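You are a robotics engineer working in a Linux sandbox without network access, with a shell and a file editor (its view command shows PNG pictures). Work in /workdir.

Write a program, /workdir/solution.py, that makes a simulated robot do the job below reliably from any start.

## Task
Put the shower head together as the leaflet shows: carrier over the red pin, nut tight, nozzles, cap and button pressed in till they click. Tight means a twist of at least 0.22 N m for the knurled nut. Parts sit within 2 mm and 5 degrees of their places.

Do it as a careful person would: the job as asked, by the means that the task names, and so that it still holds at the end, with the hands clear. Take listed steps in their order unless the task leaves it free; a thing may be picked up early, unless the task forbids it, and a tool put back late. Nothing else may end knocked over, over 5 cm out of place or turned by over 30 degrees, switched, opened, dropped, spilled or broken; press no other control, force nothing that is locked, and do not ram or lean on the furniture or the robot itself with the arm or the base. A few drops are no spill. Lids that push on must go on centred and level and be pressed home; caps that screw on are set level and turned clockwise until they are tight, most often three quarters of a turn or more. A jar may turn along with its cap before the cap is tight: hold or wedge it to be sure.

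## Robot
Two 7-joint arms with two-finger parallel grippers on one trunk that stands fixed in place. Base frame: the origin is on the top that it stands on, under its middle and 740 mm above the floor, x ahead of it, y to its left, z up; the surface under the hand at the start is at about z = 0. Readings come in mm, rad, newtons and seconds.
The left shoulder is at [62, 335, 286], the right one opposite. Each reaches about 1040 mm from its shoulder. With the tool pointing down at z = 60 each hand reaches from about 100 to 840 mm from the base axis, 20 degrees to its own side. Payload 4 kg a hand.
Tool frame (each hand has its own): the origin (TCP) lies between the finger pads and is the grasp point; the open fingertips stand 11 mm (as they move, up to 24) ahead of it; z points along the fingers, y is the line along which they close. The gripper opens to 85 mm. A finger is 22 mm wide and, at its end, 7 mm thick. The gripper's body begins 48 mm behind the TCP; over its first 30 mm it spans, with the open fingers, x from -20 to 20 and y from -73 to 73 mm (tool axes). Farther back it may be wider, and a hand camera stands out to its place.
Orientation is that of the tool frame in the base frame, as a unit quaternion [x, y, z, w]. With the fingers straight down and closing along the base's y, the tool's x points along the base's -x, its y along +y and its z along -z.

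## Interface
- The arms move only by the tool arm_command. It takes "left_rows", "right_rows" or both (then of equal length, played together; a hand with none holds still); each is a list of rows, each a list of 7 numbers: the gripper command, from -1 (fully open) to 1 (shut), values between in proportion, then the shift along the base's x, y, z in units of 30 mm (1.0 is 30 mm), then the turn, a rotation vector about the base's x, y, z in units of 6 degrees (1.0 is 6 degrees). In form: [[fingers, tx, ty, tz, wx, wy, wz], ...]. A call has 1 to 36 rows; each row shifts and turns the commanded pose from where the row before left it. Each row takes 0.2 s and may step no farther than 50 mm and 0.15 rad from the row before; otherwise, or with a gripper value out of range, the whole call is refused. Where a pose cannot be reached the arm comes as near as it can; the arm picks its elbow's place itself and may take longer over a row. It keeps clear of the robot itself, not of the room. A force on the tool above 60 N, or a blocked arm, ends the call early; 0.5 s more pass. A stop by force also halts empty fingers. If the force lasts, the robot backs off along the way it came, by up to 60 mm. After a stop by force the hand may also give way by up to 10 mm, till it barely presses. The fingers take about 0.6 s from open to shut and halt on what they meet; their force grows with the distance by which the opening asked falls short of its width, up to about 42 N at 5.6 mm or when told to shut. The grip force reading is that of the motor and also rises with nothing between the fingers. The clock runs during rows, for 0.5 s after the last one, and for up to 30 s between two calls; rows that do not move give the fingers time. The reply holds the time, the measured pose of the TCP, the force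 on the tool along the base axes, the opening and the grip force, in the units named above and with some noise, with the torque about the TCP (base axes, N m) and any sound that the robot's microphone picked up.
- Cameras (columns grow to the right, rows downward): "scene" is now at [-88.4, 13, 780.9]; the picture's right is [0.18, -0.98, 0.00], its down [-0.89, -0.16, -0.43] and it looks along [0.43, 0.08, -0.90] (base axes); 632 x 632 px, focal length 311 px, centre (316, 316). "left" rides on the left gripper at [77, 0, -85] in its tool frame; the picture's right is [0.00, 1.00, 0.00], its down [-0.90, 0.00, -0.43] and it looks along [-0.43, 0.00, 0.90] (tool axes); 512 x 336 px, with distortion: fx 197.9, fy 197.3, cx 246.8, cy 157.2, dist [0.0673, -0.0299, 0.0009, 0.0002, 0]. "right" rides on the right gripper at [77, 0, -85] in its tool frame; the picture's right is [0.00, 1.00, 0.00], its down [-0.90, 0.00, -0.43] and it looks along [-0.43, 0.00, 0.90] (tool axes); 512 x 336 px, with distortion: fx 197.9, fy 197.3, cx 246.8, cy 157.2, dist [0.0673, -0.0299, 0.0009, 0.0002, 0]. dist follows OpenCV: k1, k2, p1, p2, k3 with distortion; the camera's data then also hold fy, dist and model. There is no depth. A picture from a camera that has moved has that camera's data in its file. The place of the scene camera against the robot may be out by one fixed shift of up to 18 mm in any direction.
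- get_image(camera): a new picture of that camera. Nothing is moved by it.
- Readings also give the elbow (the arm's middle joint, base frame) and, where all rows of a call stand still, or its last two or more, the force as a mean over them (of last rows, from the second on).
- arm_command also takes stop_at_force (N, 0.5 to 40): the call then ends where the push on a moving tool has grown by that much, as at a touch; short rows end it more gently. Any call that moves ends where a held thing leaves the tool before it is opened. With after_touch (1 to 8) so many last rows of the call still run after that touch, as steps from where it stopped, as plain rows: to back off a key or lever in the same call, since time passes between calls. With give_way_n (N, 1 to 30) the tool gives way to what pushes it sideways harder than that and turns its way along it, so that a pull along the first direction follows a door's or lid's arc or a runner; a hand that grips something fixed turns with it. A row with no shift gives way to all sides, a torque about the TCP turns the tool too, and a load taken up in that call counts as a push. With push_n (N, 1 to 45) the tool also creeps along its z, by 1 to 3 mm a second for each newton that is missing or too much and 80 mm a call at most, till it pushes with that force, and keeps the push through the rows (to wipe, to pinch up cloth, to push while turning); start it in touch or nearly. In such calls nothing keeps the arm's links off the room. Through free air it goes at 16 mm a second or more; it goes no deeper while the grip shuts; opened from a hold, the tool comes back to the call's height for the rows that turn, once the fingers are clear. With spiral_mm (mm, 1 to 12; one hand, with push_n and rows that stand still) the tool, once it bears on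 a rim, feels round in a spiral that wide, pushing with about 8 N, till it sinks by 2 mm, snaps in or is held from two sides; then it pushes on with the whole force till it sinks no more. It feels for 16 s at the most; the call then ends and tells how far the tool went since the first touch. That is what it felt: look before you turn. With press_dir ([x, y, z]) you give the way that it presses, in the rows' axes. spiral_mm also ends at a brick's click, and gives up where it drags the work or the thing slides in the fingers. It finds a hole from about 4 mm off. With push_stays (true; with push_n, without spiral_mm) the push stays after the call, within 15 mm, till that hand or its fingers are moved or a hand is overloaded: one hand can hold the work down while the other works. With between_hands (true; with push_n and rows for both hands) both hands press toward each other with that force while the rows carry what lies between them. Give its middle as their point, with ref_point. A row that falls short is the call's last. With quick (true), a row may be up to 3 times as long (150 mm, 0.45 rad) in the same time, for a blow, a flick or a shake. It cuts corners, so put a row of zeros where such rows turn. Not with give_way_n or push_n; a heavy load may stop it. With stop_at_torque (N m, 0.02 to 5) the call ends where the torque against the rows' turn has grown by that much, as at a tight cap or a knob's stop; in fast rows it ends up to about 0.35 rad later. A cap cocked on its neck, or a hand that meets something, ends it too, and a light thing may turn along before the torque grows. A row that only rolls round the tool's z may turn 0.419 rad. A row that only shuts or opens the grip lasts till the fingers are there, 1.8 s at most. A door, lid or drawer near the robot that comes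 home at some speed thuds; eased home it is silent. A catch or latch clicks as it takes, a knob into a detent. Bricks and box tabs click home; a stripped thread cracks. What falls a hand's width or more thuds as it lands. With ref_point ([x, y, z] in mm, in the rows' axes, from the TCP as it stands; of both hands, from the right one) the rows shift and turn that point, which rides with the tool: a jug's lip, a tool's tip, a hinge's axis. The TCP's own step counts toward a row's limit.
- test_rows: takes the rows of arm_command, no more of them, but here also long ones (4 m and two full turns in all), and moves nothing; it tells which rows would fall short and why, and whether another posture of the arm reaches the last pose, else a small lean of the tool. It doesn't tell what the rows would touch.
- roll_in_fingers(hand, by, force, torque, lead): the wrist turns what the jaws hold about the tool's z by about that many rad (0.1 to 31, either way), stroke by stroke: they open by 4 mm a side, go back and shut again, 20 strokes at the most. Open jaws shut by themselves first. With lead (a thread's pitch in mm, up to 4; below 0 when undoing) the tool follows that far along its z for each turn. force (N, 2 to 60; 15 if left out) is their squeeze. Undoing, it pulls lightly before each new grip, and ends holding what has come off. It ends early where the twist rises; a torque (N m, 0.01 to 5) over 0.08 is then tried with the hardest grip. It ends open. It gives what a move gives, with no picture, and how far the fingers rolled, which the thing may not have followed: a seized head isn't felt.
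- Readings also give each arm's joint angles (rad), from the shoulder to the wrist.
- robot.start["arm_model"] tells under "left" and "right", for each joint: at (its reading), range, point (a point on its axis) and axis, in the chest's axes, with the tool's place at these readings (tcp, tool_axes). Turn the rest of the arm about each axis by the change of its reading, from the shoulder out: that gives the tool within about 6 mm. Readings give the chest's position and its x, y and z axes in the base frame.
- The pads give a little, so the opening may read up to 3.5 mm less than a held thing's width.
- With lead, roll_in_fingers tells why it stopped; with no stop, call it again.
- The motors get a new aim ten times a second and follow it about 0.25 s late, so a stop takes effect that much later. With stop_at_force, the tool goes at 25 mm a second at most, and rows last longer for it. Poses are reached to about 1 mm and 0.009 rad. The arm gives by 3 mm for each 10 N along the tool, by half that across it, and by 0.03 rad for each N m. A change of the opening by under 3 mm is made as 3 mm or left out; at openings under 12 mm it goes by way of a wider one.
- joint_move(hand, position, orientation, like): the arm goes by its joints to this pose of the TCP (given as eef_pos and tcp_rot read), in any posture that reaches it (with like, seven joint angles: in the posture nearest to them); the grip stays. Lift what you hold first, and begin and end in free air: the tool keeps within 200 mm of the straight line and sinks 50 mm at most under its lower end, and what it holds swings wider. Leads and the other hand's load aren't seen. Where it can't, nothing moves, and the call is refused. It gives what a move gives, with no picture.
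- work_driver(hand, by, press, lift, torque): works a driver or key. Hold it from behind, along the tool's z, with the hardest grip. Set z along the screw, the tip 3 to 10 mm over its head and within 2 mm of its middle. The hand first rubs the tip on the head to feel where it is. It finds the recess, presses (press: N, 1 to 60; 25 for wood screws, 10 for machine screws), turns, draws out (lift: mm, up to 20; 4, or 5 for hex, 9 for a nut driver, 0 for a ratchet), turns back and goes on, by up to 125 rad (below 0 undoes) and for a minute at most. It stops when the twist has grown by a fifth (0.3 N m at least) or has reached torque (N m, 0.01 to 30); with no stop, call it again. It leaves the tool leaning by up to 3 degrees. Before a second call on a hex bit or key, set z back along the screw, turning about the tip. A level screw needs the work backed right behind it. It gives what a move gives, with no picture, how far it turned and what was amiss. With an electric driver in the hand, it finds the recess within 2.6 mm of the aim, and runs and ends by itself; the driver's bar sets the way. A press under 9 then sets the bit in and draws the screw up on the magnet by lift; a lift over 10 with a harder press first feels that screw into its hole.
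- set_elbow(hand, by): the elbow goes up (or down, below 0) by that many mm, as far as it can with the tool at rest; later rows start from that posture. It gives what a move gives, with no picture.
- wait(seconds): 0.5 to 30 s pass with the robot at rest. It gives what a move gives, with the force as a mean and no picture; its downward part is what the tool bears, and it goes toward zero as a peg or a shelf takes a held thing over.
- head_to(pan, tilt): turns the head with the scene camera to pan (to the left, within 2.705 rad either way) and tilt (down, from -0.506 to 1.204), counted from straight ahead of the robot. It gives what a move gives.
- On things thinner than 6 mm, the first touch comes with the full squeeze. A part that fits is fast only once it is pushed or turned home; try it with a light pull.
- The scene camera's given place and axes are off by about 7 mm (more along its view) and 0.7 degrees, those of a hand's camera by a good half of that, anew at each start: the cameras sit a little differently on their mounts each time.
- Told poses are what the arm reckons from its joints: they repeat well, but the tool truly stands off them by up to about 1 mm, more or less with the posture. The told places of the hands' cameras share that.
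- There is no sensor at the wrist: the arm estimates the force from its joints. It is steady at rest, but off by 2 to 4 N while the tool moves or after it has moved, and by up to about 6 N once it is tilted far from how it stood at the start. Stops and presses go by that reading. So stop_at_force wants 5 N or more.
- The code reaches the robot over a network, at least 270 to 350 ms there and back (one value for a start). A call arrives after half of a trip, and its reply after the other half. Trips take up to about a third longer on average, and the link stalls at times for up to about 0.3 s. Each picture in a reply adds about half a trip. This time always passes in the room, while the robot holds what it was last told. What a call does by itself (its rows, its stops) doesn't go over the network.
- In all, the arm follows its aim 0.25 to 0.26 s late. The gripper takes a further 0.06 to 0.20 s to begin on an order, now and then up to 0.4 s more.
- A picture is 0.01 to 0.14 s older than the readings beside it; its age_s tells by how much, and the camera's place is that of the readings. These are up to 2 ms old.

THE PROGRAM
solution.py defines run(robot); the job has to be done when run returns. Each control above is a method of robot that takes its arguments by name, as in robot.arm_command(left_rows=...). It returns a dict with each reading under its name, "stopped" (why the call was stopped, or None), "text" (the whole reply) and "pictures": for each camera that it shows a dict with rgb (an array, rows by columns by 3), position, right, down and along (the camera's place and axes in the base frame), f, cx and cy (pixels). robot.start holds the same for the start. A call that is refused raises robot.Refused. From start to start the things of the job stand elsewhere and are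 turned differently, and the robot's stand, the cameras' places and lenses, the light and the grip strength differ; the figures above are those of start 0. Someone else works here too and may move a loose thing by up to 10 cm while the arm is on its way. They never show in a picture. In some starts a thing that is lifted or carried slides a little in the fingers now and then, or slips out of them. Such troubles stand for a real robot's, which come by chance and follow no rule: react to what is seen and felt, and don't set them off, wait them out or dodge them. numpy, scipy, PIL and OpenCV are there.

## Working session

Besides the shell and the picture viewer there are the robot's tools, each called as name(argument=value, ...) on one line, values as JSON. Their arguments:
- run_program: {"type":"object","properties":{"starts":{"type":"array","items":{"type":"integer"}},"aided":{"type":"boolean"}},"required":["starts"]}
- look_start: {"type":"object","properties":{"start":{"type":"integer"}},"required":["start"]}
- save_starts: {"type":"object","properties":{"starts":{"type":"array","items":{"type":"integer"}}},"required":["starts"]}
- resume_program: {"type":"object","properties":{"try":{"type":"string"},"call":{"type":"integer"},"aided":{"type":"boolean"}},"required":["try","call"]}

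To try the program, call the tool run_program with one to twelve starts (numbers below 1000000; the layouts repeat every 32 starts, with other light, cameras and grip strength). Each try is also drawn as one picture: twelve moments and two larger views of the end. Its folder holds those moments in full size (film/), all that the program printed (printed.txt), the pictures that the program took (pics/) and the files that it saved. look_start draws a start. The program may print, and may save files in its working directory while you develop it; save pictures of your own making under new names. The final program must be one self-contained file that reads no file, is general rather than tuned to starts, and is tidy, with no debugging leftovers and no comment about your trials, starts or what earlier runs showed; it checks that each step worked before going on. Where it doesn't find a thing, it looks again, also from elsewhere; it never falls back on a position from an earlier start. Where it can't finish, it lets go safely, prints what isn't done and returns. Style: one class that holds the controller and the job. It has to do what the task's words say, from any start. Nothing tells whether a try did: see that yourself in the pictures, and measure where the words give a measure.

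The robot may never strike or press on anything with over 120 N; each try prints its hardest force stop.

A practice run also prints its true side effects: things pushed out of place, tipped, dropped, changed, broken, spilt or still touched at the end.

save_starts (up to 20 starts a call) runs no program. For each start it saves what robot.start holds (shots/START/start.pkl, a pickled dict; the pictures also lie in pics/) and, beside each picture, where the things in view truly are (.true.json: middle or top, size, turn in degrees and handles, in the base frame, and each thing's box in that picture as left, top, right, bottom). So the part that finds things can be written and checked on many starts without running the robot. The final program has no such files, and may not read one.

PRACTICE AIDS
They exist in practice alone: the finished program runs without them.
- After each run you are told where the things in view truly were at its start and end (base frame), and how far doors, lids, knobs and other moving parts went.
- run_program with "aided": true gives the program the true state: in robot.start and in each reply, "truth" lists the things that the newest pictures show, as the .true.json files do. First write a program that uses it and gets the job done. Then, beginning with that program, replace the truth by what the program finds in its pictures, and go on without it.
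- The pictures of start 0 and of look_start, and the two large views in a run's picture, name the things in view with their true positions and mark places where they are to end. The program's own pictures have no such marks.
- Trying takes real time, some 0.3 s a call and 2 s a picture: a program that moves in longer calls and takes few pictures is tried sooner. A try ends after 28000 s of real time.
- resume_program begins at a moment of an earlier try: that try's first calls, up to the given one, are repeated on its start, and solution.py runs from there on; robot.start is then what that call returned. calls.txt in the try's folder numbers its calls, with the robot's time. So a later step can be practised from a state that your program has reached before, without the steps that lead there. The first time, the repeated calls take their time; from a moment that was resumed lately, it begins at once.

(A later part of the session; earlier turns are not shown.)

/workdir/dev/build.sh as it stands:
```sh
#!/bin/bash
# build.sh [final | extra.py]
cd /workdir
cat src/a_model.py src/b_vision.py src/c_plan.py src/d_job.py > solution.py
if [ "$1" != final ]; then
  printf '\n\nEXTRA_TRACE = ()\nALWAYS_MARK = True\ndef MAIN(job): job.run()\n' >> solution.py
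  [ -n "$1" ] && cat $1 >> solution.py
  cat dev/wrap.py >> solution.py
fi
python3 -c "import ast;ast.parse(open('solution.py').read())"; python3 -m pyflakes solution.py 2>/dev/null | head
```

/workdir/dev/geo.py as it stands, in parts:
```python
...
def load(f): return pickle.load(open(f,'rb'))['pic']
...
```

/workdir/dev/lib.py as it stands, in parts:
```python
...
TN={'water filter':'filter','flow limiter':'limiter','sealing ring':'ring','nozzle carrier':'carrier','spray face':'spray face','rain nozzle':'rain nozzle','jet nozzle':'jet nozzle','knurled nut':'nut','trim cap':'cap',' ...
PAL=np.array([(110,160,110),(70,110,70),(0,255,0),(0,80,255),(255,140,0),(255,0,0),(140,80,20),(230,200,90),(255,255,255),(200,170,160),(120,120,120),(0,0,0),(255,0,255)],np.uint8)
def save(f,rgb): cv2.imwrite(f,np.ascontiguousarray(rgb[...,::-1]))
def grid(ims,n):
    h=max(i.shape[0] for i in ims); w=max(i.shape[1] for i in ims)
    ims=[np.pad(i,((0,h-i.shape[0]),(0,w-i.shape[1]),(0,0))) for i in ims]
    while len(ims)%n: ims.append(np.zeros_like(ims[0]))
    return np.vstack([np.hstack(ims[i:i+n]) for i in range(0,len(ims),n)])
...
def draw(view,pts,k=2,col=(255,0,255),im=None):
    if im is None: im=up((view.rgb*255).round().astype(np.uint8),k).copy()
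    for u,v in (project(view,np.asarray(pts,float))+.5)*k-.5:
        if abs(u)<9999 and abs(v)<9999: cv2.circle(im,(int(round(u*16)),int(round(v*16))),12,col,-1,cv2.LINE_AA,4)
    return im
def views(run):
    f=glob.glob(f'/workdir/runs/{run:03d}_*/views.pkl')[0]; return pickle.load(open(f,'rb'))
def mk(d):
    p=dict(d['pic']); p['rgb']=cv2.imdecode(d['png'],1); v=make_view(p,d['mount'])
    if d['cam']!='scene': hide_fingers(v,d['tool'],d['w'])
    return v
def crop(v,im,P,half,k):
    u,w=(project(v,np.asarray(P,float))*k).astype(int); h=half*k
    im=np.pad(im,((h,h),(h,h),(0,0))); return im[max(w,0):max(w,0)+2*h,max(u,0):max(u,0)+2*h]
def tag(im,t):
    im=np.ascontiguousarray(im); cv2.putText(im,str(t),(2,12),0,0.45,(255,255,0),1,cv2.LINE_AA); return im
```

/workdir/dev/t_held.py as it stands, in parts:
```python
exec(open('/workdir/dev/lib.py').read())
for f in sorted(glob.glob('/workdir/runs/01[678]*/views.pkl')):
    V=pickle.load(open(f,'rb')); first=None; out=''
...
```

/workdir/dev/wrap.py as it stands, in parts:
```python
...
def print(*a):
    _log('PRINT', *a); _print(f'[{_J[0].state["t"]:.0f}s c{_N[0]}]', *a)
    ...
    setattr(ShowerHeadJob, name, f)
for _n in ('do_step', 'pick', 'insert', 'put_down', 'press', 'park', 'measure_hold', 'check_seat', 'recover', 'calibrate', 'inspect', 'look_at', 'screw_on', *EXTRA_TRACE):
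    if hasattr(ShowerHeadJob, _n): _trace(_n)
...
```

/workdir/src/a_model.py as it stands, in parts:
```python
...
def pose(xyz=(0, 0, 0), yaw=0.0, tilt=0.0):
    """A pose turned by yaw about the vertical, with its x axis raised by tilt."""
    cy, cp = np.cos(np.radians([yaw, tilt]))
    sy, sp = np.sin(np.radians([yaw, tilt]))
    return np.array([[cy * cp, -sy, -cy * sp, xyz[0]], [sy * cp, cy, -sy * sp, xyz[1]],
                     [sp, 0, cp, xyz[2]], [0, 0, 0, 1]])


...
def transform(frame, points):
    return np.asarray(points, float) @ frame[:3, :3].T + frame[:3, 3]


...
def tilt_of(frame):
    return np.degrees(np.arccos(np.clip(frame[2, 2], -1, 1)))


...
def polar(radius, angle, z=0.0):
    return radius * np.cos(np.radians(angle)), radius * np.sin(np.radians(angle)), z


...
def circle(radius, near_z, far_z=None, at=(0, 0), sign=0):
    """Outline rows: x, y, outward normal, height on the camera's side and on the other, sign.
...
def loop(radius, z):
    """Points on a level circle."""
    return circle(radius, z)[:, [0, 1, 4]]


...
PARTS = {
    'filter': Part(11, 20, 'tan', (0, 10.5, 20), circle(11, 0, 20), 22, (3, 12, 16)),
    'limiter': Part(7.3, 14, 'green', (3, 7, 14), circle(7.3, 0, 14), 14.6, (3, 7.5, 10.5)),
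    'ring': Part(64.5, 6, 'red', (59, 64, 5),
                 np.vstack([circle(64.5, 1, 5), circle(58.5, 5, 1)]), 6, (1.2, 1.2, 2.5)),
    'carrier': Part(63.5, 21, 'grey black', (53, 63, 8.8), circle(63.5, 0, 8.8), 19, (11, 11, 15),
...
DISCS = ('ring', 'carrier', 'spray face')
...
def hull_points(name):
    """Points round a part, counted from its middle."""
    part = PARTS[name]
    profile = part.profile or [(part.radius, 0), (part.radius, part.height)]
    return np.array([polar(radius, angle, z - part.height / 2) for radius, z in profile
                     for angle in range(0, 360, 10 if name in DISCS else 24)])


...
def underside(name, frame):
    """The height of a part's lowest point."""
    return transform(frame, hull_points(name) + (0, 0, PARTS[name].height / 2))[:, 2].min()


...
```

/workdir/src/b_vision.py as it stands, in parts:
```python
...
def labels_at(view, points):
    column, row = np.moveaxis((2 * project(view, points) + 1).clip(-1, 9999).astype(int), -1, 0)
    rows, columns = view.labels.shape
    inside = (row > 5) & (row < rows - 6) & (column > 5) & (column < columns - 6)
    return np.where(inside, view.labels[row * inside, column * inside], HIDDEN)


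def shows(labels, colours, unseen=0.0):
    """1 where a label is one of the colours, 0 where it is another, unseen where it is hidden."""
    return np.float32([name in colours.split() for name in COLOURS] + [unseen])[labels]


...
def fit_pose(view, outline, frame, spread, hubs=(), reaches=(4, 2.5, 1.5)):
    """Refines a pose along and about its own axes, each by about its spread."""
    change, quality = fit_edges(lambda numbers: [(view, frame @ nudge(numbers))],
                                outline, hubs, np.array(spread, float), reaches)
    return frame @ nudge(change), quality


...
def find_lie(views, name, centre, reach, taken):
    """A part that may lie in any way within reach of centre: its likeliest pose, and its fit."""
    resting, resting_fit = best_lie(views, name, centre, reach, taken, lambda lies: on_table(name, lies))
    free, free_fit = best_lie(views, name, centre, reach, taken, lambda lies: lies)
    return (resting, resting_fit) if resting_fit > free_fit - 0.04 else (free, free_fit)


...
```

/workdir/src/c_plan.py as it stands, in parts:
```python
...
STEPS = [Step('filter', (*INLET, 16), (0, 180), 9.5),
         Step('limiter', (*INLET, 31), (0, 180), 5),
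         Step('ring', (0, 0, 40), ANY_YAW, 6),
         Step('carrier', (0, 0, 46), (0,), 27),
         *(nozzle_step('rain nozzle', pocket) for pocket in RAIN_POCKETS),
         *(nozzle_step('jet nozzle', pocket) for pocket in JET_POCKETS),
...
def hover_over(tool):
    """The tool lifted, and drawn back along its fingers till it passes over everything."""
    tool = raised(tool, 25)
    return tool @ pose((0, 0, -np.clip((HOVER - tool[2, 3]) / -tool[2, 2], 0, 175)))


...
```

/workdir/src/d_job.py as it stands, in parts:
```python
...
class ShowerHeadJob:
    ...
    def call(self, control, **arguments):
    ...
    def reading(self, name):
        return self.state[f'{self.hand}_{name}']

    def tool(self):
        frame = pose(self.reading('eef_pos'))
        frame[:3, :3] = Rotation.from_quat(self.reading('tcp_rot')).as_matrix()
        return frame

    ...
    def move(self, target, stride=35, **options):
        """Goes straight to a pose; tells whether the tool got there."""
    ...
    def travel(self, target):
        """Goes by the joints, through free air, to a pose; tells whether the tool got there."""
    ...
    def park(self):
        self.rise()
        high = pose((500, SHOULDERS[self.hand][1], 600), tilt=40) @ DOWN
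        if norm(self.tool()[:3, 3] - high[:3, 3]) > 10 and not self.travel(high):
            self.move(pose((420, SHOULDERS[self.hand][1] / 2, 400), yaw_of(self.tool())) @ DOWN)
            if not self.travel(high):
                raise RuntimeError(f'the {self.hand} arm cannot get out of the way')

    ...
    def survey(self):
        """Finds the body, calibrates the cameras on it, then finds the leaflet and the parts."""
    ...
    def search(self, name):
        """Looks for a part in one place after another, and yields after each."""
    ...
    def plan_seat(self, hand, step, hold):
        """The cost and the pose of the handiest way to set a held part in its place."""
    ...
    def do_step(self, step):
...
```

```bash
cd /workdir && python3 - <<'EOF'
s=open('src/b_vision.py').read()
s=s.replace('''    return (resting, resting_fit) if resting_fit > free_fit - 0.04 else (free, free_fit)
''','''    if resting_fit > free_fit - (0.12 if underside(name, free) < 4 else 0.03):
        return resting, resting_fit
    return free, free_fit
''')
open('src/b_vision.py','w').write(s)
EOF
cat > dev/x_drop.py <<'EOF'
def MAIN(job):
    rng = np.random.default_rng(int(abs(job.state['left_eef_pos'][0]) * 10) + SEED)
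    insert = job.insert; done = set()
    def dropping(step):
        k = len(job.remaining)
        if k in done or (ONLY and step.name not in ONLY) or (k in (9, 6) and SKIP):
            return insert(step)
        done.add(k)
        body = job.body[job.hand]
        if MODE == 'table':
            way = (body - job.tool())[:3, 3] * (1, 1, 0); d = norm(way); way /= d
            far = np.clip(d - (190 if step.name in DISCS else 130), 0, 200) * rng.uniform(0.3, 1)
            job.move(pose(way * far) @ job.aim[job.hand]); speed = 20 if far > 0 else -20
        else:
            cost, seat = job.plan_seat(job.hand, step, job.hold); T = hover_over(seat @ inv(job.hold))
            a = rng.uniform(0, 360); way = np.array(polar(1, a)); speed = rng.uniform(0, 15)
            job.travel(pose(-way * rng.uniform(10, 110 if step.name in DISCS else 70)) @ T)
        name = job.held; job.held = None; where = (job.tool() @ job.hold)[:3, 3]
        f = 1 - 2 * (job.reading('gripper_width') + 14) / 85; s = (way * speed / 30).tolist()
        job.call('arm_command', **{job.hand + '_rows': [[1, *s, 0, 0, 0]] + [[f, *s, 0, 0, 0]] * 3})
        job.opening[job.hand] = job.reading('gripper_width'); job.aim[job.hand] = job.tool()
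        job.upset[name] = where + way * speed * 3
        raise RuntimeError('DROP')
    job.insert = dropping
    job.survey()
    while job.remaining:
        try: job.do_step(job.remaining[0])
        except RuntimeError as e:
            print('GAVE UP', e)
            if job.remaining[0].name in ('carrier', 'spray face'): break
        job.remaining.pop(0)
    job.park()
EOF
cat > dev/drop.sh <<'EOF'
#!/bin/bash
# drop.sh MODE SEED ONLY
cd /workdir; (echo "MODE='$1'; SEED=${2:-0}; ONLY=(${3}); SKIP=True"; cat dev/x_drop.py) > /tmp/x.py; dev/build.sh /tmp/x.py
EOF
chmod +x dev/drop.sh; dev/drop.sh table 0
cat > dev/summ.py <<'EOF'
import sys,re,glob,os,numpy as np
for d in sys.argv[1:]:
  for f in sorted(glob.glob(f'/workdir/runs/{d}*/log.txt')):
    print('==',f.split('/')[-2]); out=''; ctx=''; lines=[]
    for l in open(f):
        w=l.split()
        if l.startswith('do_step'):
            lines.append(out); out=w[1][:4]
        if not l.startswith(' '):
            ctx=w[0]
            if ctx in('put_down','press'): out+=' '+ctx[:3].upper()
            if ctx=='PRINT': out+=' <'+re.sub(r'^[a-z ]*: (the )?','',l[6:-1])[:40]+'>'
        elif w[0]=='fit':
            n=[float(x) for x in re.findall(r'-?\d+\.\d*',l)]
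            if n[-1]<.45: out+=f' {ctx[:5]}q{n[-1]}'
        elif w[0]=='lie':
            m=re.match(r' +lie (#\d+) \[(.*?)\] \[(.*?)\] tilt (\d+) (true \[(.*?)\] tilt (\d+))?',l); best=max(map(float,m[2].split(',')))
            e=np.abs([float(x) for x in m[6].split()]).max() if m[5] else -1
            out+=f' [{m[1]} {best:.2f}'+(f' z{m[3].split()[2]} t{m[4]}/{m[7]}'+(f' e{e:.0f}' if e>2 else '') if best>.45 else '')+']'
        elif w[0]=='mark':
            v=float(w[-2] if w[-1].isdigit() else w[-1]); t=w[-1] if w[-1].isdigit() else '?'
            if t!='0' or v<.04: out+=f' mark{v}/{t}'
        elif w[0]=='true':
            n=[float(x) for x in w[1:]]
            if max(map(abs,n[:3]))>2.5: out+=' TRUE'+str(n).replace(' ','')
        elif w[0]=='height_over':
            z=float(w[1])
            if abs(z)>1.6 and not out.endswith(' z%.1f'%z): out+=' z%.1f'%z
        else:
            if 'spiral_mm' in l: out+=' SPIRAL'
            if 'heard' in l: out+=' '+re.search(r"heard: ([^']*)",l).group(1)
            if 'REFUSED' in l: out+=' REF'
            if 'out of reach' in l: out+=' SHORT'
            if 'left the tool' in l: out+=' LEFT'
            if 'STOP' in l and 'above' in l: out+=' FORCE'
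            if 'roll_' in l and 'rolled' in l: out+=' roll'+re.search(r'rolled: ([-\d.]*)',l).group(1)[:4]+('T' if 'twist' in l else '')
    lines.append(out)
    plain=re.compile(r'^\w+ ?( PUT)?( SPIRAL)?( PRE)?( snap)?( roll1\d\.\d roll\d\.\d+T)?$')
    for x in lines:
        if x and not plain.match(x): print(x[:int(os.environ.get('W',420))])
EOF
```

```text
(no output)
```

run_program(starts=[0], aided=true)

```text
start 0: the program ran to its end; ended at 2100 s after 1167 calls; force stops 0; side effects: none; picture: runs/021_start0/film.png
truly, at the start (base frame, mm): water filter middle [384.0, -270.0, 10.0], turned -49.0 degrees; flow limiter middle [270.0, -103.0, 7.0], turned 26.0 degrees; sealing ring middle [440.0, 237.0, 15.0], turned -98.0 degrees; nozzle carrier middle [249.0, 245.0, 11.0], turned -66.0 degrees; spray face middle [470.0, 471.0, 14.0], turned 128.0 degrees; rain nozzle middle [243.0, -210.0, 9.0], turned -140.0 degrees; jet nozzle middle [319.0, -226.0, 9.0], turned -35.0 degrees; rain nozzle middle [173.0, -164.0, 9.0], turned -17.0 degrees; jet nozzle middle [440.0, -53.0, 9.0], turned 141.0 degrees; rain nozzle middle [144.0, -272.0, 9.0], turned -161.0 degrees; jet nozzle middle [263.0, -314.0, 9.0], turned -26.0 degrees; knurled nut middle [323.0, -137.0, 6.0], turned -74.0 degrees; trim cap middle [499.0, -74.0, 7.0], turned 164.0 degrees; mode button middle [149.0, 92.0, 8.0], turned 76.0 degrees; leaflet middle [674.0, -58.0, 133.0], turned -82.0 degrees; ring rest middle [440.0, 237.0, 6.0], turned -98.0 degrees
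truly, at the end (base frame, mm): nozzle carrier middle [315.0, 51.0, 57.0], turned -90.0 degrees; spray face middle [314.0, 50.0, 54.0], turned 150.0 degrees; rain nozzle middle [280.0, 70.0, 58.0], turned 176.0 degrees; jet nozzle middle [281.0, 30.0, 58.0], turned -34.0 degrees; rain nozzle middle [350.0, 71.0, 58.0], turned -9.0 degrees; jet nozzle middle [315.0, 91.0, 58.0], turned -69.0 degrees; rain nozzle middle [315.0, 11.0, 58.0], turned -148.0 degrees; jet nozzle middle [350.0, 31.0, 58.0], turned -175.0 degrees; knurled nut middle [315.0, 50.0, 74.0], turned -131.0 degrees; trim cap middle [459.0, 23.0, 13.0], turned -173.0 degrees; mode button middle [433.0, 50.0, 41.0], turned 58.0 degrees
[119s c43] filter: DROP
[353s c165] limiter: DROP
[559s c274] ring: DROP
[622s c315] carrier: DROP
[687s c358] rain nozzle: DROP
[848s c459] rain nozzle: DROP
[961s c526] jet nozzle: DROP
[1221s c692] jet nozzle: DROP
[1340s c758] spray face: DROP
[1438s c825] nut: DROP
[1491s c859] nut: the fingers did not get the nut
[1680s c924] cap: DROP
[1720s c951] cap: the cap cannot be reached
[1765s c977] cap: the cap cannot be reached
[1810s c1003] cap: the cap cannot be reached
[1856s c1029] cap: the cap cannot be reached
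[1901s c1055] cap: the cap cannot be reached
[1946s c1081] cap: the cap cannot be reached
[1992s c1107] cap: the cap cannot be reached
[1992s c1107] GAVE UP the cap could not be fitted
[2021s c1119] button: DROP
sim 2100s calls 1167 pics 315 cpu 240s
```

```bash
cd /workdir && python3 dev/summ.py 021
```

```text
== 021_start0
filt thud <DROP> [#0 0.90 z11 t90/90] PUT [#1 0.90 z10 t0/180] mark0.019/180 PUT REF [#2 0.90 z11 t90/90] PUT [#3 0.90 z10 t180/0]
limi thud <DROP> [#4 0.77 z7 t90/90] [#5 0.60 z7 t90/90] [#6 0.68 z7 t90/90] PUT [#7 0.89 z7 t90/90] PUT REF REF [#8 0.85 z7 t0/180] z4.2 SPIRAL
ring <DROP> [#9 0.84 z12 t7/8]
carr thud <DROP> [#10 0.80 z10 t0/0]
rain thud <DROP> [#11 0.91 z8 t0/0] snap
rain [#12 0.91 z8 t0/0] snap
rain [#13 0.92 z8 t0/0] PUT [#14 0.90 z8 t0/0] <DROP> [#15 0.86 z11 t90/90] PUT REF REF [#16 0.91 z8 t0/0] snap
jet thud <DROP> [#17 0.46 z8 t180/180 e151] [#18 0.40] [#19 0.57 z9 t90/180] PUT REF REF REF REF REF REF REF REF REF REF REF REF REF [#20 0.90 z9 t90/90] PUT REF REF REF REF REF REF REF REF REF REF [#21 0.88 z8 t0/0] snap
jet [#22 0.88 z8 t0/0] snap
jet [#23 0.90 z8 t180/0] thud <DROP> [#24 0.82 z9 t90/90] PUT [#25 0.86 z8 t0/0] snap
spra thud <DROP> [#26 0.86 z20 t5/5] PUT [#27 0.91 z14 t0/0]
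nut thud <DROP> [#28 0.63 z13 t28/24] [#29 0.62 z15 t171/24 e3] [#30 0.61 z13 t26/24] <fingers did not get the nut> [#31 0.66 z13 t28/22] PUT [#32 0.84 z6 t180/0] roll16.4 roll2.47T
cap thud <DROP> [#33 0.55 z14 t70/54] [#34 0.45] [#35 0.55 z43 t102/54 e100] <cap cannot be reached> [#36 0.56 z14 t70/54] [#37 0.46 z71 t103/54 e71] [#38 0.56 z43 t102/54 e100] <cap cannot be reached> [#39 0.56 z14 t70/54] [#40 0.46 z70 t103/54 e71] [#41 0.53 z28 t84/54 e100] <cap cannot be reached> [#42 0.56 z14 t70/54] [#43 0.46 z71 t101/54 e71] [#44 0.54 z44 t99/54 e99] <cap cannot be reached> [#45 0.55 z14 t70/5
butt thud <DROP> [#54 0.80 z8 t0/0] [#55 0.76 z10 t70/0] [#56 0.12] PRE snap
```

```bash
cd /workdir && cat > dev/v_insp.py <<'EOF'
exec(open('/workdir/dev/lib.py').read())
r=glob.glob(f'/workdir/runs/{sys.argv[1]}*')[0]; V=pickle.load(open(f'{r}/views.pkl','rb')); I=pickle.load(open(f'{r}/insp.pkl','rb')); ims=[]
half=int(os.environ.get('H',36)); z=int(os.environ.get('K',3))
for k in map(int,sys.argv[2:]):
    e=I[k]; n=e['name']; vs=[mk(V[i]) for i in e['idx']]; F,fit=find_lie(vs,n,e['centre'],e['reach'],e['taken']); c=transform(F,(0,0,PARTS[n].height/2))
    T=[t for i in e['idx'] for t in V[i]['truth'] if TN.get(t['name'])==n and all(norm(t['centre']-p)>6 for p in e['taken'])]
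    t=min(T,key=lambda t:norm(t['centre']-e['centre'])) if T else dict(centre=c,tilt=-1)
    if os.environ.get('EST'): t=dict(t,centre=c)
    print(k,n,'est',c.round(),round(tilt_of(F)),round(fit,2),'true',t['centre'],t['tilt'])
    row=[]
    for v in vs:
        base=None if not os.environ.get('L') else cv2.resize(PAL[v.labels],None,fx=z/2,fy=z/2,interpolation=0)
        im=draw(v,transform(F,hull_points(n)[::2]+(0,0,PARTS[n].height/2)),z,im=base)
        row.append(tag(crop(v,im,t['centre'],half,z),k))
    ims+=row+[np.zeros_like(row[0])]*(4-len(row))
save('v/a.png',grid(ims,4))
EOF
python3 dev/v_insp.py 021 33 19 54 55; grep -E "odd" runs/021_start0/log.txt | tail -2
```

```text
33 cap est [459.  24.  14.] 70 0.52 true [459.0, 23.0, 13.0] 54
19 jet nozzle est [539. -20.   9.] 90 0.56 true [539.0, -19.0, 9.0] 180
54 button est [216. 116.   8.] 0 0.75 true [218.0, 115.0, 8.0] 0
55 button est [216. 116.  10.] 70 0.73 true [218.0, 115.0, 8.0] 0
    odd knurled nut[371.0, -76.0, 113.0]/24
    odd trim cap[459.0, 23.0, 13.0]/54
```

View /workdir/v/a.png

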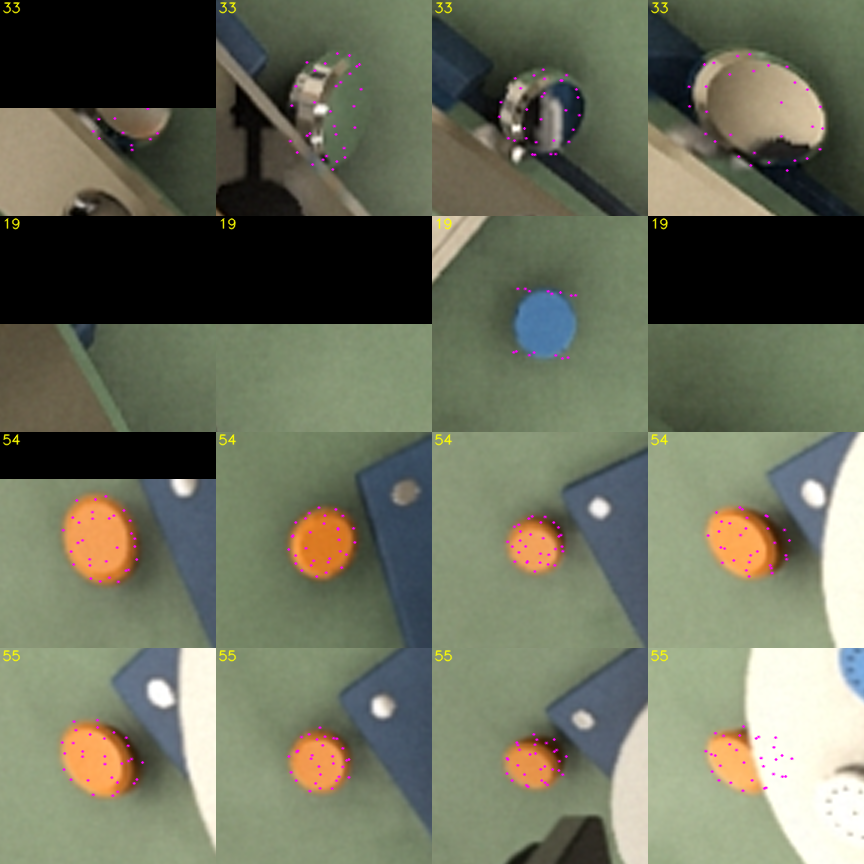

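```bash
cd /workdir && cat > dev/t_seat.py <<'EOF'
exec(open('/workdir/dev/lib.py').read())
import collections
R=collections.defaultdict(list)
for f in sorted(glob.glob('/workdir/runs/01[678]*/views.pkl')):
    V=[d for d in pickle.load(open(f,'rb')) if 'check_seat' in d['stack']]; r=f.split('/')[-2][4:]
    for d,step in zip(V,STEPS[:4]):
        v=mk(d); part=PARTS[step.name]; seat=d['body']@pose(step.place)
        if step.name in DISCS:
            F,q=fit_pose(v,np.vstack([part.rim,*part.holes]),seat,(2,2,3,3,3,2),part.hubs)
        else: F,q=fit_pose(v,circle(part.radius,part.height),seat,(2,2,0,0,0,0))
        i,o,z=part.band; sh=shows(labels_at(v,transform(seat,loop((i+2*o)/3,z))),part.colour,np.nan)
        D=inv(seat)@F; R[step.name].append(f'{r}:{D[0,3]:.1f},{D[1,3]:.1f},{D[2,3]:.1f} t{tilt_of(D):.1f} q{q:.2f} c{np.nanmean(sh):.2f}')
for k in R: print(k,' | '.join(R[k]).replace('start',''))
EOF
python3 dev/t_seat.py
```

```text
filter 1:-0.2,-0.6,0.0 t0.0 q1.00 c1.00 | 12:-0.1,-0.3,0.0 t0.0 q1.00 c1.00 | 2:0.1,0.6,0.0 t0.0 q1.00 c1.00 | 3:0.0,0.3,0.0 t0.0 q1.00 c0.80 | 4:0.4,-0.2,0.0 t0.0 q1.00 c1.00 | 5:0.1,-0.4,0.0 t0.0 q1.00 c1.00 | 6:0.4,0.1,0.0 t0.0 q1.00 c0.90 | 7:-0.0,-0.3,0.0 t0.0 q1.00 c0.85 | 8:0.3,0.1,0.0 t0.0 q1.00 c1.00 | 9:0.4,-0.5,0.0 t0.0 q1.00 c1.00 | 10:0.2,-0.2,0.0 t0.0 q1.00 c0.85 | 11:0.0,-0.2,0.0 t0.0 q0.88 c1.00 | 13:0.5,-0.6,0.0 t0.0 q1.00 c1.00 | 14:-0.3,0.0,0.0 t0.0 q1.00 c0.95 | 15:0.5,-0.1,0.0 t0.0 q0.96 c0.85 | 37:-0.1,0.2,0.0 t0.0 q0.92 c0.95 | 39:0.6,-0.2,0.0 t0.0 q1.00 c0.85 | 44:-0.1,-0.4,0.0 t0.0 q1.00 c1.00
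limiter 1:0.3,0.7,0.0 t0.0 q0.90 c0.61 | 12:-0.6,0.1,0.0 t0.0 q0.95 c1.00 | 2:0.9,-0.1,0.0 t0.0 q0.95 c0.44 | 3:0.8,-0.6,0.0 t0.0 q0.95 c0.67 | 4:0.4,0.2,0.0 t0.0 q0.85 c0.61 | 5:0.1,0.1,0.0 t0.0 q1.00 c0.67 | 6:0.3,0.5,0.0 t0.0 q0.95 c0.67 | 7:0.4,0.2,0.0 t0.0 q0.90 c0.67 | 8:0.8,-1.1,0.0 t0.0 q0.85 c0.50 | 9:0.8,-0.9,0.0 t0.0 q0.85 c0.56 | 10:1.1,0.2,0.0 t0.0 q1.00 c0.61 | 11:-1.0,-0.1,0.0 t0.0 q0.90 c1.00 | 13:0.2,-0.2,0.0 t0.0 q0.90 c0.67 | 14:-0.3,0.2,0.0 t0.0 q1.00 c1.00 | 15:-0.4,-0.6,0.0 t0.0 q1.00 c0.78 | 37:-0.1,0.3,0.0 t0.0 q0.95 c0.83 | 39:-0.5,0.2,0.0 t0.0 q0.95 c1.00 | 44:-0.7,-0.1,0.0 t0.0 q0.95 c1.00
ring 1:-0.2,-0.4,1.6 t4.5 q0.71 c1.00 | 12:0.4,0.5,0.1 t0.8 q0.81 c1.00 | 2:0.7,0.2,2.3 t3.5 q0.76 c1.00 | 3:-0.9,-0.2,-0.1 t0.7 q0.86 c1.00 | 4:0.2,-0.4,0.7 t1.4 q0.89 c1.00 | 5:0.0,0.3,0.5 t1.2 q0.80 c1.00 | 6:-0.4,0.1,0.3 t1.0 q0.87 c1.00 | 7:-0.4,0.4,0.4 t1.2 q0.85 c0.98 | 8:0.4,-0.5,0.6 t0.8 q0.83 c1.00 | 9:-0.7,0.3,0.8 t1.2 q0.89 c0.98 | 10:-0.8,0.2,0.0 t0.9 q0.86 c1.00 | 11:-0.5,-0.0,0.1 t1.3 q0.86 c0.97 | 13:-0.5,-0.1,0.5 t1.1 q0.87 c1.00 | 14:-0.0,0.7,0.3 t0.9 q0.83 c1.00 | 15:-0.4,-0.4,-2.3 t8.4 q0.46 c0.45 | 37:-0.1,-0.5,1.1 t1.1 q0.82 c1.00 | 39:-0.8,-0.0,0.4 t0.8 q0.86 c0.98 | 44:0.4,0.1,0.1 t0.7 q0.79 c1.00
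carrier 1:-0.4,0.5,-0.3 t0.4 q0.96 c1.00 | 12:-0.3,-0.5,0.1 t0.6 q0.96 c1.00 | 2:0.2,0.3,0.2 t0.7 q0.96 c1.00 | 3:-0.9,0.1,0.3 t0.5 q0.96 c1.00 | 4:-0.0,0.9,-0.2 t0.8 q0.96 c1.00 | 5:0.0,-0.4,-0.3 t0.7 q0.95 c1.00 | 6:-0.9,0.4,-0.3 t0.7 q0.94 c1.00 | 7:0.1,0.2,-0.3 t0.6 q0.87 c1.00 | 8:-0.4,-0.4,-0.5 t0.8 q0.88 c1.00 | 9:-0.5,-0.2,-0.2 t0.2 q0.95 c1.00 | 10:-0.7,-0.2,0.4 t0.3 q0.89 c1.00 | 11:-0.2,-0.5,-0.4 t0.9 q0.94 c1.00 | 13:0.0,-1.0,0.1 t0.3 q0.96 c1.00 | 14:0.1,-0.2,-0.6 t0.8 q0.93 c1.00 | 15:0.6,0.5,4.3 t4.1 q0.92 c1.00 | 37:-0.4,-0.1,-0.3 t0.7 q0.97 c1.00 | 39:-0.5,-0.4,-0.1 t0.4 q0.92 c1.00 | 44:-0.1,-0.7,0.0 t0.7 q0.91 c1.00
```

```bash
cd /workdir; ls; wc -l src/*.py dev/*.py; cat src/a_model.py
```

```text
dev
pics
runs
shots
solution.py
src
src_v1
start0
v
   311 src/a_model.py
   344 src/b_vision.py
    89 src/c_plan.py
   577 src/d_job.py
   108 dev/base.py
    20 dev/col.py
  1076 dev/first_ok.py
    80 dev/geo.py
    13 dev/kin_test.py
    30 dev/lib.py
    32 dev/m1.py
    47 dev/m2.py
    39 dev/m3.py
    15 dev/m4.py
    16 dev/slides.py
    40 dev/summ.py
    16 dev/t_blob.py
    26 dev/t_hand.py
    11 dev/t_held.py
    19 dev/t_lie.py
    22 dev/t_scene.py
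    13 dev/t_seat.py
     8 dev/v_ends.py
     8 dev/v_hold.py
    16 dev/v_insp.py
    12 dev/v_run.py
    96 dev/wrap.py
    32 dev/x_drop.py
    22 dev/x_flip.py
    12 dev/x_small.py
  3150 total
"""Puts the shower head together in the order of its leaflet.

Lengths are in mm and angles in degrees. A pose is a 4x4 matrix. A part's own frame lies in the
middle of its underside; the body's frame lies on the table under the stud, x along the handle.
"""
from collections import namedtuple
from functools import lru_cache
from itertools import product

import cv2
import numpy as np
from numpy.linalg import inv, norm
from scipy.ndimage import gaussian_filter1d
from scipy.optimize import least_squares
from scipy.spatial.transform import Rotation

# ---------------------------------------------------------------------------------- geometry

DOWN = np.diag([1.0, -1.0, -1.0, 1.0])


def pose(xyz=(0, 0, 0), yaw=0.0, tilt=0.0):
    """A pose turned by yaw about the vertical, with its x axis raised by tilt."""
    cy, cp = np.cos(np.radians([yaw, tilt]))
    sy, sp = np.sin(np.radians([yaw, tilt]))
    return np.array([[cy * cp, -sy, -cy * sp, xyz[0]], [sy * cp, cy, -sy * sp, xyz[1]],
                     [sp, 0, cp, xyz[2]], [0, 0, 0, 1]])


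def nudge(change):
    """The pose for a shift and a rotation vector, given as six numbers."""
    result = pose(change[:3])
    result[:3, :3] = Rotation.from_rotvec(change[3:6], degrees=True).as_matrix()
    return result


def raised(frame, height):
    return pose((0, 0, height)) @ frame


def transform(frame, points):
    return np.asarray(points, float) @ frame[:3, :3].T + frame[:3, 3]


def yaw_of(frame):
    return np.degrees(np.arctan2(frame[1, 0], frame[0, 0]))


def tilt_of(frame):
    return np.degrees(np.arccos(np.clip(frame[2, 2], -1, 1)))


def turn_between(first, second):
    return Rotation.from_matrix(second[:3, :3] @ first[:3, :3].T).as_rotvec(degrees=True)


def distance(first, second):
    """How far apart two poses are, seen from above."""
    return norm(first[:2, 3] - second[:2, 3])


def polar(radius, angle, z=0.0):
    return radius * np.cos(np.radians(angle)), radius * np.sin(np.radians(angle)), z


def lattice(xs, ys, zs):
    return np.stack(np.meshgrid(xs, ys, zs, indexing='ij'), -1).reshape(-1, 3).astype(float)


def circle(radius, near_z, far_z=None, at=(0, 0), sign=0):
    """Outline rows: x, y, outward normal, height on the camera's side and on the other, sign.

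    The sign is 1 where the picture is brighter outside the line, -1 where darker, else 0.
    """
    angles = np.linspace(0, 2 * np.pi, int(12 + 1.2 * radius), endpoint=False)
    normals = np.stack([np.cos(angles), np.sin(angles)], 1)
    rest = np.tile([near_z, near_z if far_z is None else far_z, sign], (len(angles), 1))
    return np.hstack([at[:2] + radius * normals, normals, rest])


def loop(radius, z):
    """Points on a level circle."""
    return circle(radius, z)[:, [0, 1, 4]]


def square(half, z):
    sides = ((1, 0), (0, 1), (-1, 0), (0, -1))
    return np.array([[half * nx - s * ny, half * ny + s * nx, nx, ny, z, z, 0]
                     for nx, ny in sides for s in np.linspace(-0.9, 0.9, 18) * half])


def block(frame, x, y, top, half=(0, 0), radius=0, bore=-1e3):
    """An obstacle that stands on the table: a box with rounded sides, a cylinder or a tube."""
    return [*transform(frame, (x, y, 0))[:2], np.radians(yaw_of(frame)), *half, radius, bore, top]


def gaps(points, blocks):
    """For each obstacle, how near the points come to it; below 0 if one lies inside."""
    x, y, yaw, half_x, half_y, radius, bore, top = np.array(blocks).T[:, :, None]
    dx, dy = points[:, 0] - x, points[:, 1] - y
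    along = np.abs(dx * np.cos(yaw) + dy * np.sin(yaw)) - half_x
    across = np.abs(dy * np.cos(yaw) - dx * np.sin(yaw)) - half_y
    beside = np.hypot(along.clip(0), across.clip(0)) + np.maximum(along, across).clip(None, 0)
    return np.maximum(np.maximum(beside - radius, bore - beside), points[:, 2] - top).min(1)


def clearance(points, blocks):
    return gaps(points, blocks).min()


# ---------------------------------------------------------------------------------- the robot

SHOULDERS = {'left': np.array([60.0, 330.0, 286.0]), 'right': np.array([60.0, -330.0, 286.0])}
UPPER_ARM, FOREARM, HAND_LENGTH = 420.8, 314.3, 309.5
FULL_OPENING = 85.0
FINGER_HALF_WIDTH = 11.0


def posture(hand, tool):
    """Joint angles (rad) for a tool pose with the elbow straight up; None if out of reach."""
    side = 1 if hand == 'left' else -1
    wrist = tool[:3, 3] - HAND_LENGTH * tool[:3, 2] - SHOULDERS[hand]
    span, azimuth = norm(wrist), np.arctan2(wrist[1], wrist[0])
    if not 265 < span < 724:
        return None
    elbow = np.arccos((span ** 2 - UPPER_ARM ** 2 - FOREARM ** 2) / (2 * UPPER_ARM * FOREARM))
    lift = np.arccos(wrist[2] / span) - np.arctan2(FOREARM * np.sin(elbow),
                                                   UPPER_ARM + FOREARM * np.cos(elbow))
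    forearm = Rotation.from_euler('ZY', [azimuth, lift + elbow]).as_matrix()
    rest = forearm.T @ tool[:3, :3] @ np.diag([-1.0, -1.0, 1.0])
    twist, bend, roll = Rotation.from_matrix(rest).as_euler('ZYZ')
    if abs(twist) > np.pi / 2:
        twist, bend, roll = twist - np.sign(twist) * np.pi, -bend, roll - np.sign(roll) * np.pi
    if abs(azimuth) > 2.0 or abs(bend) > 1.95 or abs(roll) > 2.8:
        return None
    return np.array([-side * azimuth, lift, 0, elbow, side * twist, bend, side * roll])


def heading(hand, point):
    """The direction from a hand's shoulder to a point."""
    away = point - SHOULDERS[hand]
    return np.degrees(np.arctan2(away[1], away[0]))


def pose_cost(hand, way, points, blocks):
    """How awkward the first of some tool poses is; infinite if the arm cannot take them all."""
    postures = []
    for tool in way:
        postures.append(posture(hand, tool))
        if postures[-1] is None:
            return np.inf
    points = np.vstack([transform(tool, points) for tool in way])
    room = gaps(points, blocks)
    if min(room.min(), points[:, 2].min()) < 0.8:
        return np.inf
    _, _, _, elbow, twist, _, roll = postures[0]
    return 3 * np.sum((12 - room).clip(0)) + abs(roll) + 4 * abs(twist) + 20 * max(0.7 - elbow, 0)


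def fingertip(opening):
    """How far the fingertips stand ahead of the TCP; they swing forward as they close."""
    return np.sqrt(56.8 ** 2 - (opening / 2 - 5.5) ** 2) - 32.1


def finger_sections(opening):
    """Cross-sections of a finger, from its tip back: z, half width, inner y and outer y."""
    tip, inner = fingertip(opening), opening / 2
    return [(tip, 11, inner, inner + 7), (tip - 5, 11, inner, inner + 8),
            (tip - 8, 11, inner, inner + 13), (tip - 26, 11, inner, inner + 14),
            (tip - 36, 19, inner, inner + 28), (-48, 20, min(inner, 12), min(inner + 56, 73)),
            (-78, 20, 0, 73)]


@lru_cache
def hand_points(opening):
    """Points on the fingers, the camera and the wrist, in the tool frame."""
    fingers = [lattice(np.linspace(-half, half, 5), (-outer, -inner, inner, outer), z)
               for z, half, inner, outer in finger_sections(opening)]
    camera = lattice((50, 100), (-48, 0, 48), (-125, -70))
    wrist = [polar(47, angle, z) for angle in range(0, 360, 30) for z in range(-330, -70, 50)]
    return np.vstack(fingers + [camera, wrist])


# ---------------------------------------------------------------------------------- the parts

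# A pixel's colour is (log green/red, log green/blue, log brightness), less that of the table.
COLOURS = {'table': (0, 0, 0), 'shade': (0, 0, -0.7), 'green': (0.38, 0.28, -0.3),
           'blue': (0.18, -0.42, -0.2), 'orange': (-0.6, 0.5, 0), 'red': (-0.7, 0, -0.4),
           'wood': (-0.45, 0.25, -0.2), 'tan': (-0.25, 0.1, 0.25), 'white': (-0.17, -0.14, 0.55),
           'beige': (-0.2, -0.06, 0.05), 'grey': (-0.16, -0.17, -0.25),
           'black': (-0.17, -0.14, -1.0)}
HIDDEN = len(COLOURS)
TABLE, METAL = 'table shade', 'white beige grey black'

RAIN_POCKETS = [polar(40, angle) for angle in (30, 150, 270)]
JET_POCKETS = [polar(40, angle) for angle in (90, 210, 330)]
INLET, BUTTON_HOLE, PIN = (33.7, 0), (119, 0), (-49.2, 0)
PIN_HOLE = circle(4, 8.8, at=PIN, sign=1)


def pockets(rain_radius, jet_radius, z):
    return np.vstack([circle(rain_radius, z, at=at, sign=1) for at in RAIN_POCKETS]
                     + [circle(jet_radius, z, at=at, sign=1) for at in JET_POCKETS])


# band: the radii and height of the top's coloured area; rim and holes: outlines;
# hubs: discs (radius, z) that hide what lies behind them; width: between the fingers;
# grip: the least, the usual and the greatest height of the fingertips in a grip;
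# profile: the circles (radius, z) that bound a part that is no plain cylinder
Part = namedtuple('Part', 'radius height colour band rim width grip holes hubs profile',
                  defaults=((), (), ()))
PARTS = {
    'filter': Part(11, 20, 'tan', (0, 10.5, 20), circle(11, 0, 20), 22, (3, 12, 16)),
    'limiter': Part(7.3, 14, 'green', (3, 7, 14), circle(7.3, 0, 14), 14.6, (3, 7.5, 10.5)),
    'ring': Part(64.5, 6, 'red', (59, 64, 5),
                 np.vstack([circle(64.5, 1, 5), circle(58.5, 5, 1)]), 6, (1.2, 1.2, 2.5)),
    'carrier': Part(63.5, 21, 'grey black', (53, 63, 8.8), circle(63.5, 0, 8.8), 19, (11, 11, 15),
                    pockets(11.7, 9.7, 8.8), [(10.5, 21)], [(63.5, 0), (63.5, 8.8)]),
    'rain nozzle': Part(11, 17, 'white', (0, 10.5, 17), circle(11, 0, 17), 22, (3, 8, 13)),
    'jet nozzle': Part(8.8, 17, 'blue', (0, 8.5, 17), circle(8.8, 0, 17), 17.6, (3, 8, 13)),
    'spray face': Part(68.5, 28.3, 'white', (54, 68, 19.6), circle(68.5, 0, 19.6), 35.4, (21, 21, 24),
                       pockets(11.85, 9.8, 19.6), [(19, 28.3)], [(68.5, 0), (68.5, 19.6)]),
    'nut': Part(18, 11.7, 'black grey', (7, 17.5, 11.7), circle(17.8, 0, 11.7), 35.5, (3, 3, 8.5)),
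    'cap': Part(15, 14, 'beige grey black tan', (0, 13, 14), circle(13, 14), 30, (3, 5, 9),
                profile=[(12, 0), (15, 7), (15, 12), (13, 14)]),
    'button': Part(10.5, 15.3, 'orange wood', (0, 10, 14), circle(10.5, 7, 13), 21, (3, 5, 9.5),
                   profile=[(8.2, 0), (10.5, 7), (10.5, 13), (6, 15.3)]),
}
DISCS = ('ring', 'carrier', 'spray face')
# The radii between which a top shows a recess or holes, where the underside is plain.
MARKS = {'filter': (5, 9), 'rain nozzle': (5, 8.5), 'jet nozzle': (3.5, 6.6), 'nut': (8, 14.5)}
RING_WALL, REST_HEIGHT, COLLAR_TOP = 61.5, 12.0, 46.0

BODY_OUTLINE = np.vstack(
    [circle(54, 46, sign=1), circle(58, 46), square(80, 6.7), circle(11.55, 25.5, at=INLET, sign=1)]
    + [circle(3.7, 9.5, at=at, sign=-1) for at in product((-68, 68), repeat=2)])


@lru_cache
def hull_points(name):
    """Points round a part, counted from its middle."""
    part = PARTS[name]
    profile = part.profile or [(part.radius, 0), (part.radius, part.height)]
    return np.array([polar(radius, angle, z - part.height / 2) for radius, z in profile
                     for angle in range(0, 360, 10 if name in DISCS else 24)])


def lying(name, centre, yaw, tilt):
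    """The pose of a part that has its middle at centre."""
    return pose(centre, yaw, tilt) @ pose((0, 0, -PARTS[name].height / 2))


def turned_over(thing):
    return thing._replace(pose=thing.pose @ pose((0, 0, PARTS[thing.name].height), 0, 180))


def middle_of(thing):
    return transform(thing.pose, (0, 0, PARTS[thing.name].height / 2))


def underside(name, frame):
    """The height of a part's lowest point."""
    return transform(frame, hull_points(name) + (0, 0, PARTS[name].height / 2))[:, 2].min()


def body_pattern():
    """Where the blue plate, the metal and the bare table show round the body."""
    plate = lattice(np.arange(-75, 76, 10), np.arange(-75, 76, 10), 6.7)
    plate = plate[(norm(plate[:, :2], axis=1) > 84) & (np.abs(plate[:, :2]).min(1) > 25)]
    around = square(88, 0)[:, [0, 1, 4]]
    bowl = loop(56, 46)[::2]
    handle = lattice(np.arange(100, 210, 10), (-8, 8), 37)
    return [(plate, 'blue', 2), (around, TABLE, 1), (bowl, METAL, 1), (handle, METAL, 1)]


def leaflet_pattern():
    """Where paper and table show; the frame lies in the middle of the sheet's lower edge."""
    across, slope = np.linspace(-200, 200, 21), pose(tilt=63)
    sheet = transform(slope, lattice((15, 60, 150, 280), across, 0))
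    ends = transform(slope, lattice(np.arange(10, 290, 30), (-222, 222), 0))
    return [(sheet, METAL, 3), (lattice(-12, across, 0), TABLE, 1), (ends, TABLE, 1)]


def body_blocks(body):
    """The plate and its screws, the bowl, its wall, the stud, the pin and the handle."""
    return [block(body, 0, 0, 7, half=(80, 80)),
            *(block(body, *at, 10, radius=5) for at in product((-68, 68), repeat=2)),
            block(body, 0, 0, 26.5, radius=70), block(body, 0, 0, 40, radius=70, bore=54),
            block(body, 0, 0, COLLAR_TOP, radius=58, bore=54), block(body, 0, 0, 46, radius=8),
            block(body, 0, 0, 73, radius=5), block(body, *PIN, 56, radius=5),
            block(body, 145, 0, 38, half=(80, 16)), block(body, 172, 0, 22, half=(19, 26))]


def part_blocks(thing):
    name, frame, part = thing.name, thing.pose, PARTS[thing.name]
    x, y, z = middle_of(thing)
    points = (x, y, z) + hull_points(name) @ frame[:3, :3].T
    radius = norm(points[:, :2] - (x, y), axis=1).max()
    return [block(pose(), x, y, points[:, 2].max(), radius=radius, bore=58 if name == 'ring' else -1e3),
            *(block(frame, 0, 0, frame[2, 3] + top, radius=hub) for hub, top in part.hubs)]


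def leaflet_blocks(leaflet):
    """The sloping leaflet, and all that is behind it."""
    return [*(block(leaflet, (195 + front) / 2, 0, 2 * front + 27, half=((195 - front) / 2, 230))
              for front in np.arange(0, 135, 13.5)), block(leaflet, 700, 0, 2000, half=(500, 2000))]


ROBOT_BLOCKS = [block(pose(), x, y, 900, radius=radius)
                for x, y, radius in ((0, 0, 62), (60, 330, 68), (60, -330, 68))]
```

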